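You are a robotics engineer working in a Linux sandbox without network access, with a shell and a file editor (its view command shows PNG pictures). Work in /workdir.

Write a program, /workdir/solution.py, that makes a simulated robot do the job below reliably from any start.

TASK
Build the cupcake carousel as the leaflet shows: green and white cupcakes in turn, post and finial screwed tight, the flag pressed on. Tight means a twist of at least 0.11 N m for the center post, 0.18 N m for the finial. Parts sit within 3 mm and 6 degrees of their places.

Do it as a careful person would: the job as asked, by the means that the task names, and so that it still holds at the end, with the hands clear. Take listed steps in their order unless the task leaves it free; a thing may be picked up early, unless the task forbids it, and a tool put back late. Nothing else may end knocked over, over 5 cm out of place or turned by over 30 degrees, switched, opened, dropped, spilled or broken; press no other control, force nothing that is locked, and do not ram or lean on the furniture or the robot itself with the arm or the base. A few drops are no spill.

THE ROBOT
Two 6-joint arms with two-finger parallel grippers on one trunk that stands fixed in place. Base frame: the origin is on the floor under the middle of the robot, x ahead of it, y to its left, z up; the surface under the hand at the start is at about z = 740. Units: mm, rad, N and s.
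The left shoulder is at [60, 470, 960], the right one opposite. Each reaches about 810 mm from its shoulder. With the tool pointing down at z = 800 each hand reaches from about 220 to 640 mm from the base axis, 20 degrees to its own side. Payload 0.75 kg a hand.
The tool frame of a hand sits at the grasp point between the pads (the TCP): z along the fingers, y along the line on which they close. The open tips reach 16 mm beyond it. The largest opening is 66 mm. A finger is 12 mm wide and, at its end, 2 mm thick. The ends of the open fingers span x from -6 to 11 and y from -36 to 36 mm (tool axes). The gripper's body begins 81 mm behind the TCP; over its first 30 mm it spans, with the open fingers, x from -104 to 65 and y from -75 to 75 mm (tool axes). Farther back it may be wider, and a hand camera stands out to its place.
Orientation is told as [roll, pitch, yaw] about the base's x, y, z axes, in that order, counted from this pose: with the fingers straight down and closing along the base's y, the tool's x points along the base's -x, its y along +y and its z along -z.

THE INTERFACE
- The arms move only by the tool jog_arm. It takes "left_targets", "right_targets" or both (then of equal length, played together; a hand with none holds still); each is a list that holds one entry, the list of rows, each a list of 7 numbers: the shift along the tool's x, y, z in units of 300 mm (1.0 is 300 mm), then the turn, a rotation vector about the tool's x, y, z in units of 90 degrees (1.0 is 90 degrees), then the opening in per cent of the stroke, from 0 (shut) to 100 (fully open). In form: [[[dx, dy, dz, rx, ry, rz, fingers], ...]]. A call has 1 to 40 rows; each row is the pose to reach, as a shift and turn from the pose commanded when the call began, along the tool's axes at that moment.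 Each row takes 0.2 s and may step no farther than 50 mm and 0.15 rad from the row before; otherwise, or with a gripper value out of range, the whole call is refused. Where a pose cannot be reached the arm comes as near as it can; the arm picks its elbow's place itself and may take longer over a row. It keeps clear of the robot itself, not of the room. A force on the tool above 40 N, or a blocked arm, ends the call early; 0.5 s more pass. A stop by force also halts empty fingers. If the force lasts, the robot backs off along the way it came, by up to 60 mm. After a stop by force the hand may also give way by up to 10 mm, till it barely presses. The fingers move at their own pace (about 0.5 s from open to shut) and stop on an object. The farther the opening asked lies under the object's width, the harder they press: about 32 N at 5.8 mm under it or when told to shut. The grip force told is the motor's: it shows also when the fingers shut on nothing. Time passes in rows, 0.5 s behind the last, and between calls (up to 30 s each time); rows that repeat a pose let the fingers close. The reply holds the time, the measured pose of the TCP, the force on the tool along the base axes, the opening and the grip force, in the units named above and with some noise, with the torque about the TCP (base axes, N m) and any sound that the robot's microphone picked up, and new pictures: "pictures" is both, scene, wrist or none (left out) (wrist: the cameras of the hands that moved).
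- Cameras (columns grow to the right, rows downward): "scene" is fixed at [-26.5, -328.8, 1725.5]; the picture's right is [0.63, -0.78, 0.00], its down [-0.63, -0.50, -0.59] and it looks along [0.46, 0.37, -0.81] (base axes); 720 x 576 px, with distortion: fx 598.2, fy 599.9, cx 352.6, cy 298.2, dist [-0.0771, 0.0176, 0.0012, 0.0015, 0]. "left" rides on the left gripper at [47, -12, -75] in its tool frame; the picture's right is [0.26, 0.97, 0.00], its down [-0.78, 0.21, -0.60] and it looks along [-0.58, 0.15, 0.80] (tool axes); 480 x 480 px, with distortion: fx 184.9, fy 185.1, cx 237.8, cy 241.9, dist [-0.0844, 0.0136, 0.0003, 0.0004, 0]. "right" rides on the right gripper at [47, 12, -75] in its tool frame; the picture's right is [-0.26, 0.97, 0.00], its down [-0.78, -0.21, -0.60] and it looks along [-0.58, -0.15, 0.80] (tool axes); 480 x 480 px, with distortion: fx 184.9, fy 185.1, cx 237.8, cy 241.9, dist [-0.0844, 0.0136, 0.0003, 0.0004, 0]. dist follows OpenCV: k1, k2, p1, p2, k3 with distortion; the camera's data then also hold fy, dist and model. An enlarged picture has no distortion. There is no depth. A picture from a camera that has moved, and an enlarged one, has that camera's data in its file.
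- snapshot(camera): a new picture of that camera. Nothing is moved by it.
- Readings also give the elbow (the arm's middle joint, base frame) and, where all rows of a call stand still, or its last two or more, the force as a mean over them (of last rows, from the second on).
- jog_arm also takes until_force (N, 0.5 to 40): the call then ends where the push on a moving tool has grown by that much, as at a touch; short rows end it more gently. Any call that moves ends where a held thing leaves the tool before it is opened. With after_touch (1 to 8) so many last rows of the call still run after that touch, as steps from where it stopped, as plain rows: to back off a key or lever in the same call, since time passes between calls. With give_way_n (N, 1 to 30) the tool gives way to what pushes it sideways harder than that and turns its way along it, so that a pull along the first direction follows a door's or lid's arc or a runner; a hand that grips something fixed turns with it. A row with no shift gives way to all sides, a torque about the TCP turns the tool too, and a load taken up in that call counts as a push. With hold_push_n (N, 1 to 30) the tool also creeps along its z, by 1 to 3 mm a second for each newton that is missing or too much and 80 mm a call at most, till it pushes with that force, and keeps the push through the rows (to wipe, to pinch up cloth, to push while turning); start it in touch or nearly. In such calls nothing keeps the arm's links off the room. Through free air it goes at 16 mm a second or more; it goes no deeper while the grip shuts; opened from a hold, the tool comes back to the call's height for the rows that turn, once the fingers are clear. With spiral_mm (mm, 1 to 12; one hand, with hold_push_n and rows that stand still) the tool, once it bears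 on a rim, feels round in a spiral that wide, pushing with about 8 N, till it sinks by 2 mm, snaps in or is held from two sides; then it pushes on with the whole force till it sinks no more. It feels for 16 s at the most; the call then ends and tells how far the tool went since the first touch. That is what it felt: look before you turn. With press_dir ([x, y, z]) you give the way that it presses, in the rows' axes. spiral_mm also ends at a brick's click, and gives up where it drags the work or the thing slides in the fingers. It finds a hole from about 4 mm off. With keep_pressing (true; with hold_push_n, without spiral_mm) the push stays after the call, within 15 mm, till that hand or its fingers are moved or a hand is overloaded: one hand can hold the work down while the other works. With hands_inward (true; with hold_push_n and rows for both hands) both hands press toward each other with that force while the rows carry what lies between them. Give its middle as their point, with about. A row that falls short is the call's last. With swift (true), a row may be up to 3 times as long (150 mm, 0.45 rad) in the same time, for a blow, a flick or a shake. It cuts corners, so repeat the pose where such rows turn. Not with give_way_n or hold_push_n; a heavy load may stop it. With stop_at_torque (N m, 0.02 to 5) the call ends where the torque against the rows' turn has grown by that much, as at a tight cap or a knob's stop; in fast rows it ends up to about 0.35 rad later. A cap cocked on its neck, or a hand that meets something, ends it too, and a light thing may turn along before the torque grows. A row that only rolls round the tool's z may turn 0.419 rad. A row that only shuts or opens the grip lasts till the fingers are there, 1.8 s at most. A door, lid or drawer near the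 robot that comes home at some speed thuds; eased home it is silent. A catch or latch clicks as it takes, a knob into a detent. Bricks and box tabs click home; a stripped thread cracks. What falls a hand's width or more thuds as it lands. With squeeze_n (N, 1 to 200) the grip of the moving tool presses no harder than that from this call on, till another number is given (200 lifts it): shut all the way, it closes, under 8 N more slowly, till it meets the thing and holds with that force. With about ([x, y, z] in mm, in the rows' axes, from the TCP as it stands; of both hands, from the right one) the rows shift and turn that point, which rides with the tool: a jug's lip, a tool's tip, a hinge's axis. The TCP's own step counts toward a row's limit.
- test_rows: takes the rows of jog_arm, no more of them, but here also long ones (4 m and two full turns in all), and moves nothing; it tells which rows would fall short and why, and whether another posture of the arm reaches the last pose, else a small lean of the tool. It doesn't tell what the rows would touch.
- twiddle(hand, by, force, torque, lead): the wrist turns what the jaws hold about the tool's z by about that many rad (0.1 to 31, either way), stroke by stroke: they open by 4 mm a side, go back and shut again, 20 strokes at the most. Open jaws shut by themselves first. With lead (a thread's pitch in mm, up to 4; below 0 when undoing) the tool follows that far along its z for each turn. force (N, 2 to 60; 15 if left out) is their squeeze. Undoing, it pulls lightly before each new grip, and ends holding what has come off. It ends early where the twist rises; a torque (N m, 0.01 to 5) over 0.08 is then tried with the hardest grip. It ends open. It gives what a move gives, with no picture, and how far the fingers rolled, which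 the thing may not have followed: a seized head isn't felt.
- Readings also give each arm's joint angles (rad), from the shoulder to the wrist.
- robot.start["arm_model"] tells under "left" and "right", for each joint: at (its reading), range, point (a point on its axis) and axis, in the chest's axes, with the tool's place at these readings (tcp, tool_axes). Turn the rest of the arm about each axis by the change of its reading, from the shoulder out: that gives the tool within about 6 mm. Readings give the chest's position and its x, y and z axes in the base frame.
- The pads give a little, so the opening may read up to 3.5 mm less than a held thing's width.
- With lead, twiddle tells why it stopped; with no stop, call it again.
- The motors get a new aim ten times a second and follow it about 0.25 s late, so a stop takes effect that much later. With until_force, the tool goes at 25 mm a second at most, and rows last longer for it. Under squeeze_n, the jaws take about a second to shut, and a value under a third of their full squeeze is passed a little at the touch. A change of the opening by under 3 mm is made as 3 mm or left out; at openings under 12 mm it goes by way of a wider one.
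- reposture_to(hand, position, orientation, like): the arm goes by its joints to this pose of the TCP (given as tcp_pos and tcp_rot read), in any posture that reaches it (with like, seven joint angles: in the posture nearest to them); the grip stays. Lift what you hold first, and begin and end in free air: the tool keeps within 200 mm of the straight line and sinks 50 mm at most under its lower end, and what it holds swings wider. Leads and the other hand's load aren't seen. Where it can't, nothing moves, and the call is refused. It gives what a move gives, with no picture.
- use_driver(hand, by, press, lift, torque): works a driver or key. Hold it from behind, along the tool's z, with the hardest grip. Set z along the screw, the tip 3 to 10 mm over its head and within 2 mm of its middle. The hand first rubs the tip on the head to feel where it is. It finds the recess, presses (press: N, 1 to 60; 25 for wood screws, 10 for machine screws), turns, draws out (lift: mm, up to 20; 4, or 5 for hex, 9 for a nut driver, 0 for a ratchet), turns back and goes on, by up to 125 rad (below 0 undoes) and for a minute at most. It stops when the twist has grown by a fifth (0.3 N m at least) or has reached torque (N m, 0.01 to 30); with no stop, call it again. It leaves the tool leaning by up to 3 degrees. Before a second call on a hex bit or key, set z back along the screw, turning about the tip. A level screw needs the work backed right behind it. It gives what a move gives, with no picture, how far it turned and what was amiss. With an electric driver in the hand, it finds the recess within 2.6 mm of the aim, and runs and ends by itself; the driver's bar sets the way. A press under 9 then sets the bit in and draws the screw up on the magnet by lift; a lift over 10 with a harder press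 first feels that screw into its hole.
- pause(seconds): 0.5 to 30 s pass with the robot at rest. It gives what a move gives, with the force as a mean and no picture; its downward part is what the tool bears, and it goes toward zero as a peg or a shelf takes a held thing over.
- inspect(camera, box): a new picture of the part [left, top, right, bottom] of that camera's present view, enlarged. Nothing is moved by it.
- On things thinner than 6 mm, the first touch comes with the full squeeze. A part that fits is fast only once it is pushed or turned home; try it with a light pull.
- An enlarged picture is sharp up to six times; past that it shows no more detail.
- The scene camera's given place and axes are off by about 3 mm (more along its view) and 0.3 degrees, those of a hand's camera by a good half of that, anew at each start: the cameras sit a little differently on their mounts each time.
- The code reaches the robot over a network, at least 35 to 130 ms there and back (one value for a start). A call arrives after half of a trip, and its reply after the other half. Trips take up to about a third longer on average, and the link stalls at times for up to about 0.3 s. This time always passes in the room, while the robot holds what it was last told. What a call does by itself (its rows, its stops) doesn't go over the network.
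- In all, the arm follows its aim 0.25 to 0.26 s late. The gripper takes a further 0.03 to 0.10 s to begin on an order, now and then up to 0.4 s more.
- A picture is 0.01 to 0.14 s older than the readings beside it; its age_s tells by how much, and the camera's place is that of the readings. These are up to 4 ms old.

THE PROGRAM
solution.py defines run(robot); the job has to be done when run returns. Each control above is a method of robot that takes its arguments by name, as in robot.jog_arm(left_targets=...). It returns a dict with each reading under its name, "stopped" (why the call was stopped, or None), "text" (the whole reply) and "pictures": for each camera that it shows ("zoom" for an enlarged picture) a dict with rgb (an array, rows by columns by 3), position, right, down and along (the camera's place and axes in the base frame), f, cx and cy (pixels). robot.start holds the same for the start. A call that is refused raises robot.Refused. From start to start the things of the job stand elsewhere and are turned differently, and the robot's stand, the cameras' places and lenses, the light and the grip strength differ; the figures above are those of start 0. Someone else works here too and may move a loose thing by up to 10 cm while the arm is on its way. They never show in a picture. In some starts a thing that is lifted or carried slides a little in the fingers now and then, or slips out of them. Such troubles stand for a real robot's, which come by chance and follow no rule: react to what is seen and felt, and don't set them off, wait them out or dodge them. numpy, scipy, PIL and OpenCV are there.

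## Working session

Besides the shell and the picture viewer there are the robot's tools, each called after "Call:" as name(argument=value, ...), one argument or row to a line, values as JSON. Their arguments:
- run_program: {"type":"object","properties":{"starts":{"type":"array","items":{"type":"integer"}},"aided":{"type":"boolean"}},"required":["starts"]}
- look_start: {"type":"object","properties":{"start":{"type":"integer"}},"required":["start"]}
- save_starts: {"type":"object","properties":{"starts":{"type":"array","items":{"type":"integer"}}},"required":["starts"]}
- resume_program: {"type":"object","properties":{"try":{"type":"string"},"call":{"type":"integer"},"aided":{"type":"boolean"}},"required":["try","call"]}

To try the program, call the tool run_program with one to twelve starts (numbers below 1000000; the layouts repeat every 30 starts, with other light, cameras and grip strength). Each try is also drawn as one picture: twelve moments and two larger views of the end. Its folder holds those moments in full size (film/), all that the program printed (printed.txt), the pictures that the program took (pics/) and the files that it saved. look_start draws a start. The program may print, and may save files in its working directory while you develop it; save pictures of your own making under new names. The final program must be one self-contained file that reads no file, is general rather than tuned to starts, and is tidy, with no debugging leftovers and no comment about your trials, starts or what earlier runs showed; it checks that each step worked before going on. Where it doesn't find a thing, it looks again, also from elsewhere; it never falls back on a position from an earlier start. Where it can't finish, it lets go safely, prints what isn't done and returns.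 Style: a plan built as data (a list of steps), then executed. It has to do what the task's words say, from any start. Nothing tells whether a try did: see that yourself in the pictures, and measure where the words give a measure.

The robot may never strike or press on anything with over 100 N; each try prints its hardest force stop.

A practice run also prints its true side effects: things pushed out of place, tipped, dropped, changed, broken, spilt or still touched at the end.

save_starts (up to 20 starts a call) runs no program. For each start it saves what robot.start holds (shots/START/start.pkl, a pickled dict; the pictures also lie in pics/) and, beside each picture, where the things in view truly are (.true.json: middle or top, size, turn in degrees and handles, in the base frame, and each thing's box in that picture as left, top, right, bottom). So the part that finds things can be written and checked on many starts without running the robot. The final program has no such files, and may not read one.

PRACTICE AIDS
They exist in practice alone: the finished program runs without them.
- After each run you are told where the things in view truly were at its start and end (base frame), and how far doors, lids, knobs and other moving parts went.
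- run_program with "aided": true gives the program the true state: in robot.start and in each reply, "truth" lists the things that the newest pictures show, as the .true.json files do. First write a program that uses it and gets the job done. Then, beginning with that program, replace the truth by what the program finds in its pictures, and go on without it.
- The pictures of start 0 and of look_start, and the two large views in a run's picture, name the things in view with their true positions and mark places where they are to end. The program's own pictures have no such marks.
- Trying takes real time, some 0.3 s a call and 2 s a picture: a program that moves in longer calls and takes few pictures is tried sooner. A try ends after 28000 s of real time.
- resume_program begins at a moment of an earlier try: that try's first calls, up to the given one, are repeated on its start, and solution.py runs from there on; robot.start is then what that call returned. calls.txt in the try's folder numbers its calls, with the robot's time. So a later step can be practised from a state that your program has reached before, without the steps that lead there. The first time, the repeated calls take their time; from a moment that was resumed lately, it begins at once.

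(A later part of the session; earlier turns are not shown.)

View /workdir/runs/002_start0/pics/001_zoom.png

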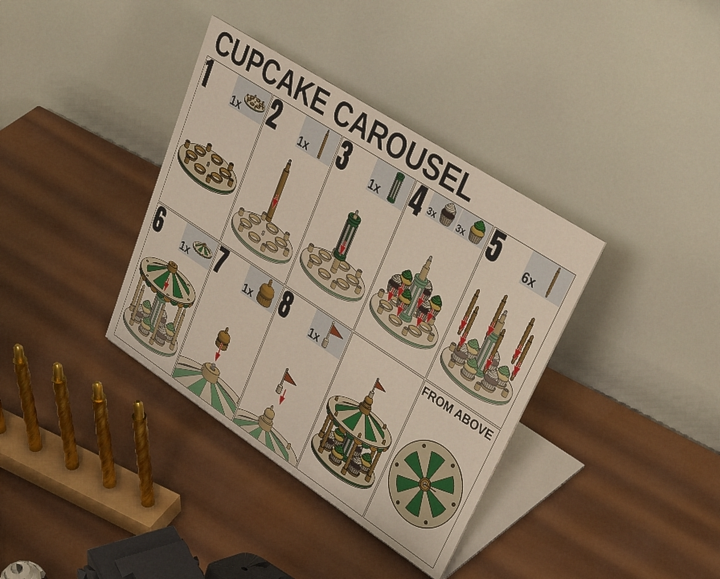

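View /workdir/runs/002_start0/pics/002_zoom.png

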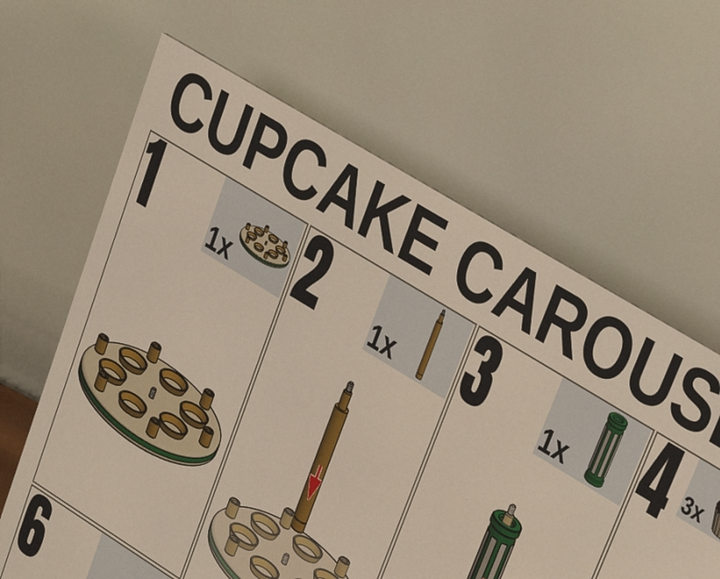

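View /workdir/runs/002_start0/pics/003_zoom.png

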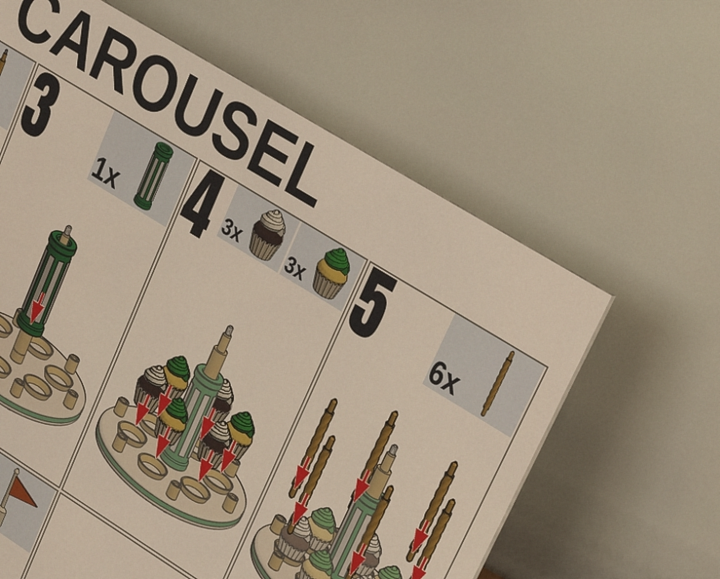

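View /workdir/runs/002_start0/pics/004_zoom.png

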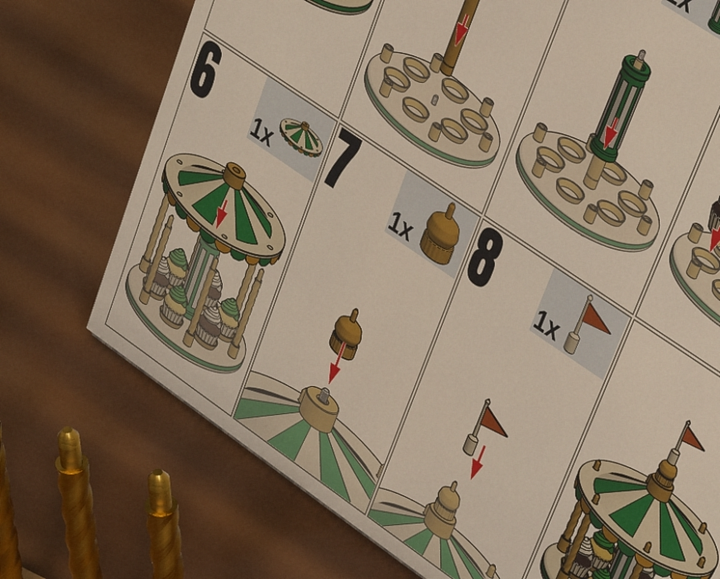

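View /workdir/runs/002_start0/pics/005_zoom.png

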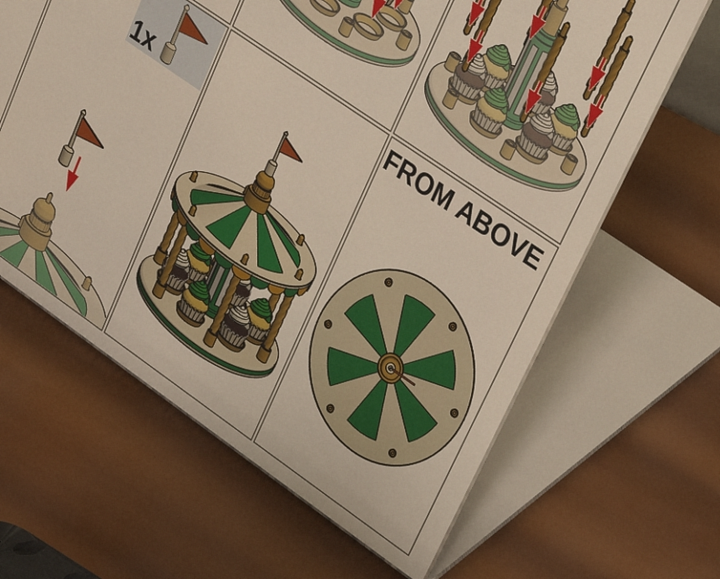

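View /workdir/runs/002_start0/film.png

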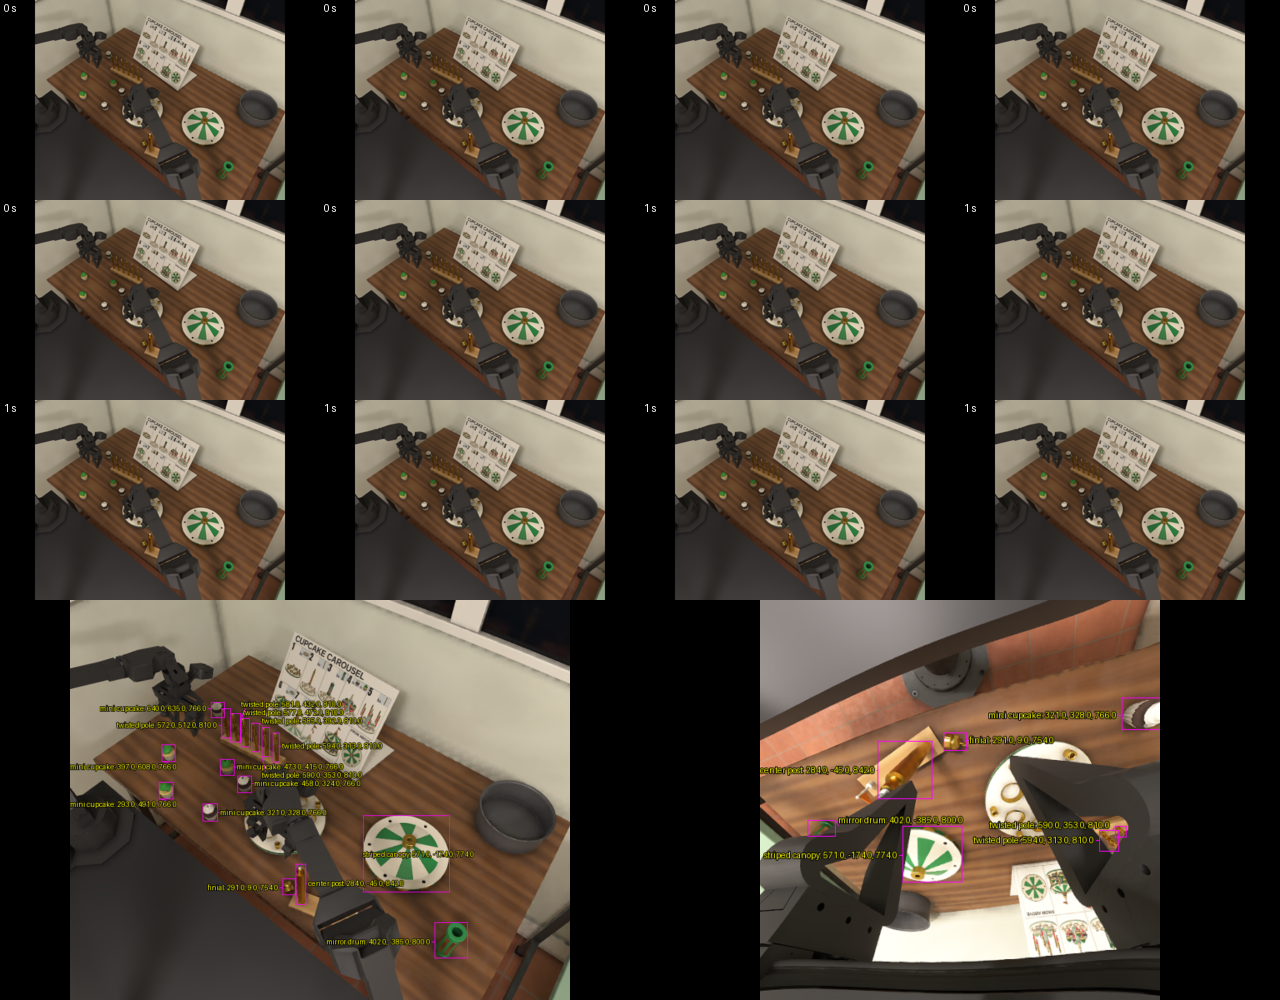

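```bash
cd /workdir; cat > tools_show.py <<'EOF'
import pickle, json, glob, numpy as np
for s in range(20):
    d = pickle.load(open(f'shots/{s}/start.pkl','rb'))
    things = {}
    for f in glob.glob(f'shots/{s}/pics/*.true.json'):
        for t in json.load(open(f))['things']:
            things[(t['name'],tuple(t['centre']))] = t
    print('start', s, 'cam', d['pictures']['scene']['position'], 'L', d['left_tcp_pos'], 'R', d['right_tcp_pos'], 'chest', d['chest position'])
    names = sorted(set(k[0] for k in things))
    for n in names:
        print('   ', n, ' '.join('%s y%d t%d'%([int(v) for v in t['centre']], t['yaw'], t['tilt']) for k,t in things.items() if k[0]==n), [t['size'] for k,t in things.items() if k[0]==n][0], [t['foot_top_z'] for k,t in things.items() if k[0]==n][0])
EOF
python3 tools_show.py | head -120
```

```text
start 0 cam [ -26.5 -328.8 1725.5] L [388.7, 429.1, 988.0] R [285.4, 24.0, 951.2] chest [-0.0, 0.2, 960.1]
    center post [284, -45, 842] y-75 t0 [20.0, 20.0, 183.0] [750.0, 933.0]
    finial [291, 9, 754] y171 t83 [28.0, 28.0, 37.0] [734.0, 775.0]
    mini cupcake [293, 491, 766] y-105 t0 [458, 324, 766] y-32 t0 [473, 415, 766] y-27 t0 [321, 328, 766] y-22 t0 [397, 608, 766] y66 t0 [640, 635, 766] y119 t0 [42.0, 40.0, 53.0] [740.0, 793.0]
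    mirror drum [402, -385, 800] y-19 t0 [41.0, 39.0, 120.0] [740.0, 860.0]
    striped canopy [571, -174, 774] y178 t0 [230.0, 230.0, 68.0] [740.0, 808.0]
    twisted pole [572, 512, 810] y-84 t0 [577, 472, 810] y-84 t0 [581, 432, 810] y-84 t0 [585, 392, 810] y-84 t0 [590, 353, 810] y-84 t0 [594, 313, 810] y-84 t0 [12.0, 12.0, 132.0] [744.0, 876.0]
start 1 cam [ 109.2 -712.2 1528.1] L [351.1, 227.9, 1038.7] R [277.7, -79.1, 1056.7] chest [0.2, -0.1, 960.1]
    center post [376, -183, 842] y-100 t0 [20.0, 20.0, 183.0] [750.0, 933.0]
    finial [308, -74, 754] y-178 t83 [28.0, 28.0, 37.0] [734.0, 775.0]
    mini cupcake [688, 207, 766] y-174 t0 [476, 348, 766] y-16 t0 [368, 277, 766] y134 t0 [388, 172, 766] y-165 t0 [340, 387, 766] y-75 t0 [482, 229, 766] y-93 t0 [42.0, 40.0, 53.0] [740.0, 793.0]
    mirror drum [393, -438, 800] y-4 t0 [41.0, 39.0, 120.0] [740.0, 860.0]
    striped canopy [589, -303, 774] y8 t0 [230.0, 230.0, 68.0] [740.0, 808.0]
    twisted pole [590, 370, 810] y-85 t0 [593, 330, 810] y-85 t0 [597, 290, 810] y-85 t0 [600, 250, 810] y-85 t0 [604, 211, 810] y-85 t0 [607, 171, 810] y-85 t0 [12.0, 12.0, 132.0] [744.0, 876.0]
start 2 cam [   21.2 -1175.6  2174.3] L [463.3, 369.2, 1014.4] R [348.7, -42.1, 1007.1] chest [-0.0, 0.0, 960.1]
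    center post [330, -188, 842] y-100 t0 [20.0, 20.0, 183.0] [750.0, 933.0]
    finial [272, -13, 754] y165 t83 [28.0, 28.0, 37.0] [734.0, 775.0]
    mini cupcake [468, 551, 766] y-138 t0 [611, 12, 766] y-147 t0 [436, 310, 766] y81 t0 [351, 302, 766] y3 t0 [561, 525, 766] y-32 t0 [646, 270, 766] y70 t0 [42.0, 40.0, 53.0] [740.0, 793.0]
    mirror drum [345, -413, 800] y51 t0 [41.0, 39.0, 120.0] [740.0, 860.0]
    striped canopy [581, -260, 774] y-79 t0 [230.0, 230.0, 68.0] [740.0, 808.0]
    twisted pole [554, 410, 810] y-87 t0 [556, 370, 810] y-87 t0 [558, 330, 810] y-87 t0 [560, 290, 810] y-87 t0 [562, 250, 810] y-87 t0 [564, 210, 810] y-87 t0 [12.0, 12.0, 132.0] [744.0, 876.0]
start 3 cam [ 260.7  687.6 1705.9] L [391.9, 273.1, 982.2] R [347.4, -54.6, 981.8] chest [-0.0, -0.1, 960.0]
    center post [333, -90, 842] y-93 t0 [20.0, 20.0, 183.0] [750.0, 933.0]
    finial [277, -250, 753] y178 t121 [28.0, 28.0, 37.0] [731.0, 774.0]
    mini cupcake [275, 152, 766] y105 t0 [426, 456, 766] y-60 t0 [636, 263, 766] y-44 t0 [316, 342, 766] y-92 t0 [632, 374, 766] y-161 t0 [291, 418, 766] y-137 t0 [42.0, 40.0, 53.0] [740.0, 793.0]
    mirror drum [304, -380, 800] y41 t0 [41.0, 39.0, 120.0] [740.0, 860.0]
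    striped canopy [551, -207, 774] y128 t0 [230.0, 230.0, 68.0] [740.0, 808.0]
    twisted pole [543, 512, 810] y-100 t0 [536, 473, 810] y-100 t0 [529, 433, 810] y-100 t0 [523, 394, 810] y-100 t0 [516, 354, 810] y-100 t0 [509, 315, 810] y-100 t0 [12.0, 12.0, 132.0] [744.0, 876.0]
start 4 cam [ 378.2 -839.9 1535.7] L [361.0, 298.8, 1016.7] R [348.8, -33.4, 951.7] chest [0.2, 0.0, 960.1]
    center post [329, -178, 842] y-86 t0 [20.0, 20.0, 183.0] [750.0, 933.0]
    finial [287, -359, 754] y-153 t81 [28.0, 28.0, 37.0] [732.0, 776.0]
    mini cupcake [337, 180, 766] y-123 t0 [333, 22, 766] y-105 t0 [743, 456, 766] y87 t0 [597, 240, 766] y125 t0 [382, 275, 766] y20 t0 [328, 350, 766] y39 t0 [42.0, 40.0, 53.0] [740.0, 793.0]
    mirror drum [449, -434, 800] y-173 t0 [41.0, 39.0, 120.0] [740.0, 860.0]
    striped canopy [521, -215, 774] y179 t0 [230.0, 230.0, 68.0] [740.0, 808.0]
    twisted pole [531, 494, 810] y-90 t0 [531, 454, 810] y-90 t0 [531, 414, 810] y-90 t0 [531, 374, 810] y-90 t0 [531, 334, 810] y-90 t0 [531, 294, 810] y-90 t0 [12.0, 12.0, 132.0] [744.0, 876.0]
start 5 cam [  70.  -555.2 1747.5] L [392.9, 408.1, 1060.5] R [350.1, -28.6, 992.3] chest [-0.0, -0.1, 960.1]
    center post [370, -99, 842] y-92 t0 [20.0, 20.0, 183.0] [750.0, 933.0]
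    finial [293, -50, 754] y-174 t83 [28.0, 28.0, 37.0] [734.0, 775.0]
    mini cupcake [626, 554, 766] y69 t0 [464, 352, 766] y131 t0 [333, 241, 766] y67 t0 [467, 436, 766] y-117 t0 [689, 292, 766] y174 t0 [478, 501, 766] y-177 t0 [42.0, 40.0, 53.0] [740.0, 793.0]
    mirror drum [387, -341, 800] y24 t0 [41.0, 39.0, 120.0] [740.0, 860.0]
    striped canopy [587, -316, 774] y-115 t0 [230.0, 230.0, 68.0] [740.0, 808.0]
    twisted pole [610, 475, 810] y-90 t0 [610, 435, 810] y-90 t0 [610, 395, 810] y-90 t0 [610, 355, 810] y-90 t0 [610, 315, 810] y-90 t0 [610, 275, 810] y-90 t0 [12.0, 12.0, 132.0] [744.0, 876.0]
start 6 cam [ 271.9  578.2 1698.1] L [341.9, 334.2, 1067.0] R [281.4, -63.1, 1047.0] chest [-0.1, 0.1, 960.0]
    center post [352, -126, 842] y-95 t0 [20.0, 20.0, 183.0] [750.0, 933.0]
    finial [416, -214, 754] y137 t83 [28.0, 28.0, 37.0] [734.0, 775.0]
    mini cupcake [345, 312, 766] y157 t0 [334, -36, 766] y169 t0 [475, 396, 766] y-72 t0 [460, 216, 766] y-22 t0 [412, 320, 766] y22 t0 [378, 424, 766] y171 t0 [42.0, 40.0, 53.0] [740.0, 793.0]
    mirror drum [434, -328, 800] y68 t0 [41.0, 39.0, 120.0] [740.0, 860.0]
    striped canopy [637, -238, 774] y-2 t0 [230.0, 230.0, 68.0] [740.0, 808.0]
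    twisted pole [638, 433, 810] y-101 t0 [631, 393, 810] y-101 t0 [624, 354, 810] y-101 t0 [616, 315, 810] y-101 t0 [609, 275, 810] y-101 t0 [601, 236, 810] y-101 t0 [12.0, 12.0, 132.0] [744.0, 876.0]
start 7 cam [ 175.2 -486.9 1763.4] L [389.4, 352.1, 1027.7] R [350.3, -18.7, 951.1] chest [-0.1, -0.0, 959.9]
    center post [352, -39, 842] y-98 t0 [20.0, 20.0, 183.0] [750.0, 933.0]
    finial [293, -122, 754] y-143 t86 [28.0, 28.0, 37.0] [733.0, 774.0]
    mini cupcake [451, 474, 766] y-71 t0 [324, 608, 766] y90 t0 [335, 438, 766] y-140 t0 [335, 83, 766] y-60 t0 [417, 583, 766] y-33 t0 [718, 446, 766] y64 t0 [42.0, 40.0, 53.0] [740.0, 793.0]
    mirror drum [362, -332, 800] y-47 t0 [41.0, 39.0, 120.0] [740.0, 860.0]
    striped canopy [584, -227, 774] y122 t0 [230.0, 230.0, 68.0] [740.0, 808.0]
    twisted pole [548, 506, 810] y-79 t0 [556, 466, 810] y-79 t0 [564, 427, 810] y-79 t0 [571, 388, 810] y-79 t0 [579, 349, 810] y-79 t0 [587, 309, 810] y-79 t0 [12.0, 12.0, 132.0] [744.0, 876.0]
start 8 cam [ 111.6 -836.5 1442.7] L [353.6, 225.0, 1072.5] R [340.7, -89.7, 1009.0] chest [-0.0, -0.1, 959.9]
    center post [364, -181, 842] y-72 t0 [20.0, 20.0, 183.0] [750.0, 933.0]
    finial [293, -204, 754] y59 t86 [28.0, 28.0, 37.0] [739.0, 769.0]
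    mini cupcake [535, 276, 766] y123 t0 [398, 422, 766] y-18 t0 [509, 468, 766] y-39 t0 [380, 281, 766] y-145 t0 [596, 365, 766] y90 t0 [455, 341, 766] y109 t0 [42.0, 40.0, 53.0] [740.0, 793.0]
    mirror drum [345, -446, 800] y106 t0 [41.0, 39.0, 120.0] [740.0, 860.0]
    striped canopy [598, -270, 774] y83 t0 [230.0, 230.0, 68.0] [740.0, 808.0]
    twisted pole [673, 346, 810] y-91 t0 [672, 306, 810] y-91 t0 [672, 266, 810] y-91 t0 [671, 227, 810] y-91 t0 [671, 187, 810] y-91 t0 [670, 147, 810] y-91 t0 [12.0, 12.0, 132.0] [744.0, 876.0]
start 9 cam [ 266.4 -479.4 1704.7] L [335.1, 311.9, 1016.9] R [350.5, -1.8, 950.8] chest [-0.0, -0.0, 960.1]
    center post [389, -71, 842] y-99 t0 [20.0, 20.0, 183.0] [750.0, 933.0]
    finial [335, 46, 754] y-137 t86 [28.0, 28.0, 37.0] [733.0, 774.0]
    mini cupcake [504, 326, 766] y179 t0 [379, 462, 766] y161 t0 [424, 370, 766] y-164 t0 [583, 470, 766] y-93 t0 [413, 558, 766] y58 t0 [496, 476, 766] y-23 t0 [42.0, 40.0, 53.0] [740.0, 793.0]
    mirror drum [418, -317, 800] y-10 t0 [41.0, 39.0, 120.0] [740.0, 860.0]
    striped canopy [615, -232, 774] y94 t0 [230.0, 230.0, 68.0] [740.0, 808.0]
    twisted pole [689, 469, 810] y-102 t0 [681, 430, 810] y-102 t0 [673, 391, 810] y-102 t0 [665, 351, 810] y-102 t0 [657, 312, 810] y-102 t0 [649, 273, 810] y-102 t0 [12.0, 12.0, 132.0] [744.0, 876.0]
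start 10 cam [-295.1 -909.2 2136.6] L [381.2, 450.5, 1024.8] R [349.8, -20.4, 951.4] chest [0.1, 0.1, 960.0]
    center post [331, -72, 842] y-75 t0 [20.0, 20.0, 183.0] [750.0, 933.0]
    finial [310, 53, 754] y-111 t83 [28.0, 28.0, 37.0] [734.0, 775.0]
    mini cupcake [714, 347, 766] y82 t0 [431, 306, 766] y18 t0 [456, 527, 766] y-52 t0 [415, 604, 766] y146 t0 [735, 426, 766] y-127 t0 [508, 370, 766] y-18 t0 [42.0, 40.0, 53.0] [740.0, 793.0]
    mirror drum [362, -303, 800] y95 t0 [41.0, 39.0, 120.0] [740.0, 860.0]
    striped canopy [558, -216, 774] y82 t0 [230.0, 230.0, 68.0] [740.0, 808.0]
    twisted pole [613, 514, 810] y-94 t0 [611, 474, 810] y-94 t0 [608, 434, 810] y-94 t0 [605, 394, 810] y-94 t0 [603, 354, 810] y-94 t0 [600, 314, 810] y-94 t0 [12.0, 12.0, 132.0] [744.0, 876.0]
start 11 cam [  96.9 -641.2 1973.8] L [352.9, 291.1, 1071.6] R [343.5, -78.0, 993.1] chest [-0.1, 0.1, 960.2]
    center post [348, -85, 842] y-103 t0 [20.0, 20.0, 183.0] [750.0, 933.0]
    finial [408, -201, 754] y120 t83 [28.0, 28.0, 37.0] [734.0, 775.0]
    mini cupcake [286, 324, 766] y-18 t0 [278, 121, 766] y-52 t0 [620, 73, 766] y-71 t0 [484, 273, 766] y-24 t0 [662, 410, 766] y-80 t0 [360, 470, 766] y117 t0 [42.0, 40.0, 53.0] [740.0, 793.0]
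    mirror drum [337, -303, 800] y-25 t0 [41.0, 39.0, 120.0] [740.0, 860.0]
    striped canopy [581, -171, 774] y-9 t0 [230.0, 230.0, 68.0] [740.0, 808.0]
    twisted pole [573, 478, 810] y-90 t0 [572, 438, 810] y-90 t0 [572, 398, 810] y-90 t0 [572, 358, 810] y-90 t0 [572, 318, 810] y-90 t0 [571, 278, 810] y-90 t0 [12.0, 12.0, 132.0] [744.0, 876.0]
start 12 cam [ 332.3 -732.9 1525.9] L [448.1, 300.8, 988.1] R [278.5, -75.6, 1038.1] chest [0.0, 0.1, 960.1]
    center post [331, -118, 842] y-80 t0 [20.0, 20.0, 183.0] [750.0, 933.0]
    finial [303, -415, 754] y109 t83 [28.0, 28.0, 37.0] [734.0, 775.0]
    mini cupcake [340, -36, 766] y179 t0 [401, 415, 766] y-92 t0 [700, 334, 766] y-62 t0 [315, 259, 766] y-63 t0 [404, 227, 766] y-101 t0 [392, 531, 766] y90 t0 [42.0, 40.0, 53.0] [740.0, 793.0]
    mirror drum [418, -330, 800] y94 t0 [41.0, 39.0, 120.0] [740.0, 860.0]
    striped canopy [608, -286, 774] y81 t0 [230.0, 230.0, 68.0] [740.0, 808.0]
    twisted pole [504, 392, 810] y-62 t0 [523, 357, 810] y-62 t0 [542, 322, 810] y-62 t0 [561, 286, 810] y-62 t0 [580, 251, 810] y-62 t0 [599, 216, 810] y-62 t0 [12.0, 12.0, 132.0] [744.0, 876.0]
start 13 cam [-200.1  639.1 2034.5] L [355.0, 220.1, 1011.6] R [284.1, -47.6, 1073.2] chest [0.0, -0.0, 960.0]
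    center post [285, -189, 842] y-75 t0 [20.0, 20.0, 183.0] [750.0, 933.0]
    finial [275, -233, 764] y-31 t86 [28.0, 28.0, 37.0] [749.0, 779.0]
    mini cupcake [410, 372, 766] y135 t0 [286, 41, 766] y19 t0 [623, 198, 766] y-82 t0 [289, 151, 766] y-104 t0 [395, 489, 766] y-31 t0 [637, 348, 766] y57 t0 [42.0, 40.0, 53.0] [740.0, 793.0]
    mirror drum [285, -443, 800] y-154 t0 [41.0, 39.0, 120.0] [740.0, 860.0]
    striped canopy [541, -272, 774] y-85 t0 [230.0, 230.0, 68.0] [740.0, 808.0]
    twisted pole [535, 415, 810] y-89 t0 [535, 375, 810] y-89 t0 [536, 335, 810] y-89 t0 [537, 295, 810] y-89 t0 [538, 255, 810] y-89 t0 [539, 215, 810] y-89 t0 [12.0, 12.0, 132.0] [744.0, 876.0]
start 14 cam [-102.2 -746.7 1953.6] L [416.0, 342.1, 1045.0] R [350.2, -21.7, 951.3] chest [0.1, -0.1, 960.0]
    center post [377, -144, 842] y-79 t0 [20.0, 20.0, 183.0] [750.0, 933.0]
    finial [330, -36, 754] y-175 t83 [28.0, 28.0, 37.0] [734.0, 775.0]
    mini cupcake [400, 229, 766] y-24 t0 [652, 71, 766] y-78 t0 [424, 414, 766] y95 t0 [322, 296, 766] y-137 t0 [691, 304, 766] y90 t0 [484, 374, 766] y-84 t0 [42.0, 40.0, 53.0] [740.0, 793.0]
    mirror drum [325, -439, 800] y3 t0 [41.0, 39.0, 120.0] [740.0, 860.0]
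    striped canopy [601, -258, 774] y-90 t0 [230.0, 230.0, 68.0] [740.0, 808.0]
    twisted pole [560, 412, 810] y-76 t0 [570, 373, 810] y-76 t0 [579, 334, 810] y-76 t0 [589, 295, 810] y-76 t0 [598, 256, 810] y-76 t0 [608, 217, 810] y-76 t0 [12.0, 12.0, 132.0] [744.0, 876.0]
start 15 cam [ 219.  -836.6 1541.2] L [328.7, 130.9, 1052.7] R [276.4, -84.0, 1073.3] chest [-0.1, 0.0, 960.1]
    center post [278, -242, 842] y-80 t0 [20.0, 20.0, 183.0] [750.0, 933.0]
    finial [276, -489, 754] y-122 t83 [28.0, 28.0, 37.0] [734.0, 775.0]
    mini cupcake [369, 236, 766] y-55 t0 [634, -79, 766] y-163 t0 [707, 282, 766] y-19 t0 [454, 385, 766] y-165 t0 [303, 158, 766] y-68 t0 [670, 427, 766] y-14 t0 [42.0, 40.0, 53.0] [740.0, 793.0]
    mirror drum [372, -499, 800] y55 t0 [41.0, 39.0, 120.0] [740.0, 860.0]
    striped canopy [516, -317, 774] y180 t0 [230.0, 230.0, 68.0] [740.0, 808.0]
    twisted pole [567, 377, 810] y-90 t0 [567, 337, 810] y-90 t0 [568, 297, 810] y-90 t0 [568, 257, 810] y-90 t0 [568, 217, 810] y-90 t0 [568, 177, 810] y-90 t0 [12.0, 12.0, 132.0] [744.0, 876.0]
start 16 cam [-373.3 -364.6 1955.2] L [353.0, 389.6, 1023.9] R [350.2, 10.6, 950.4] chest [0.1, 0.0, 960.2]
    center post [285, -118, 842] y-88 t0 [20.0, 20.0, 183.0] [750.0, 933.0]
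    finial [282, 48, 754] y-176 t86 [28.0, 28.0, 37.0] [733.0, 774.0]
    mini cupcake [309, 438, 766] y-86 t0 [360, 364, 766] y81 t0 [431, 581, 766] y-95 t0 [389, 303, 766] y93 t0 [647, 445, 766] y55 t0 [657, 526, 766] y172 t0 [42.0, 40.0, 53.0] [740.0, 793.0]
    mirror drum [332, -392, 800] y158 t0 [41.0, 39.0, 120.0] [740.0, 860.0]
    striped canopy [476, -190, 774] y94 t0 [230.0, 230.0, 68.0] [740.0, 808.0]
    twisted pole [494, 527, 810] y-86 t0 [497, 488, 810] y-86 t0 [499, 448, 810] y-86 t0 [502, 408, 810] y-86 t0 [505, 368, 810] y-86 t0 [507, 328, 810] y-86 t0 [12.0, 12.0, 132.0] [744.0, 876.0]
start 17 cam [ -66.3  683.8 1637.6] L [367.8, 198.4, 1036.9] R [338.5, -97.3, 994.0] chest [0.1, 0.0, 960.1]
```

```bash
cd /workdir; mkdir -p tmp; python3 -c "
import cv2, numpy as np
for k in range(0,20,6):
    ims=[cv2.imread(f'shots/{s}/pics/000_scene.png') for s in range(k,min(k+6,20))]
    while len(ims)<6: ims.append(np.zeros_like(ims[0]))
    cv2.imwrite(f'tmp/m{k}.jpg', np.vstack([np.hstack(ims[:3]),np.hstack(ims[3:])]))
"
```

```text
(no output)
```

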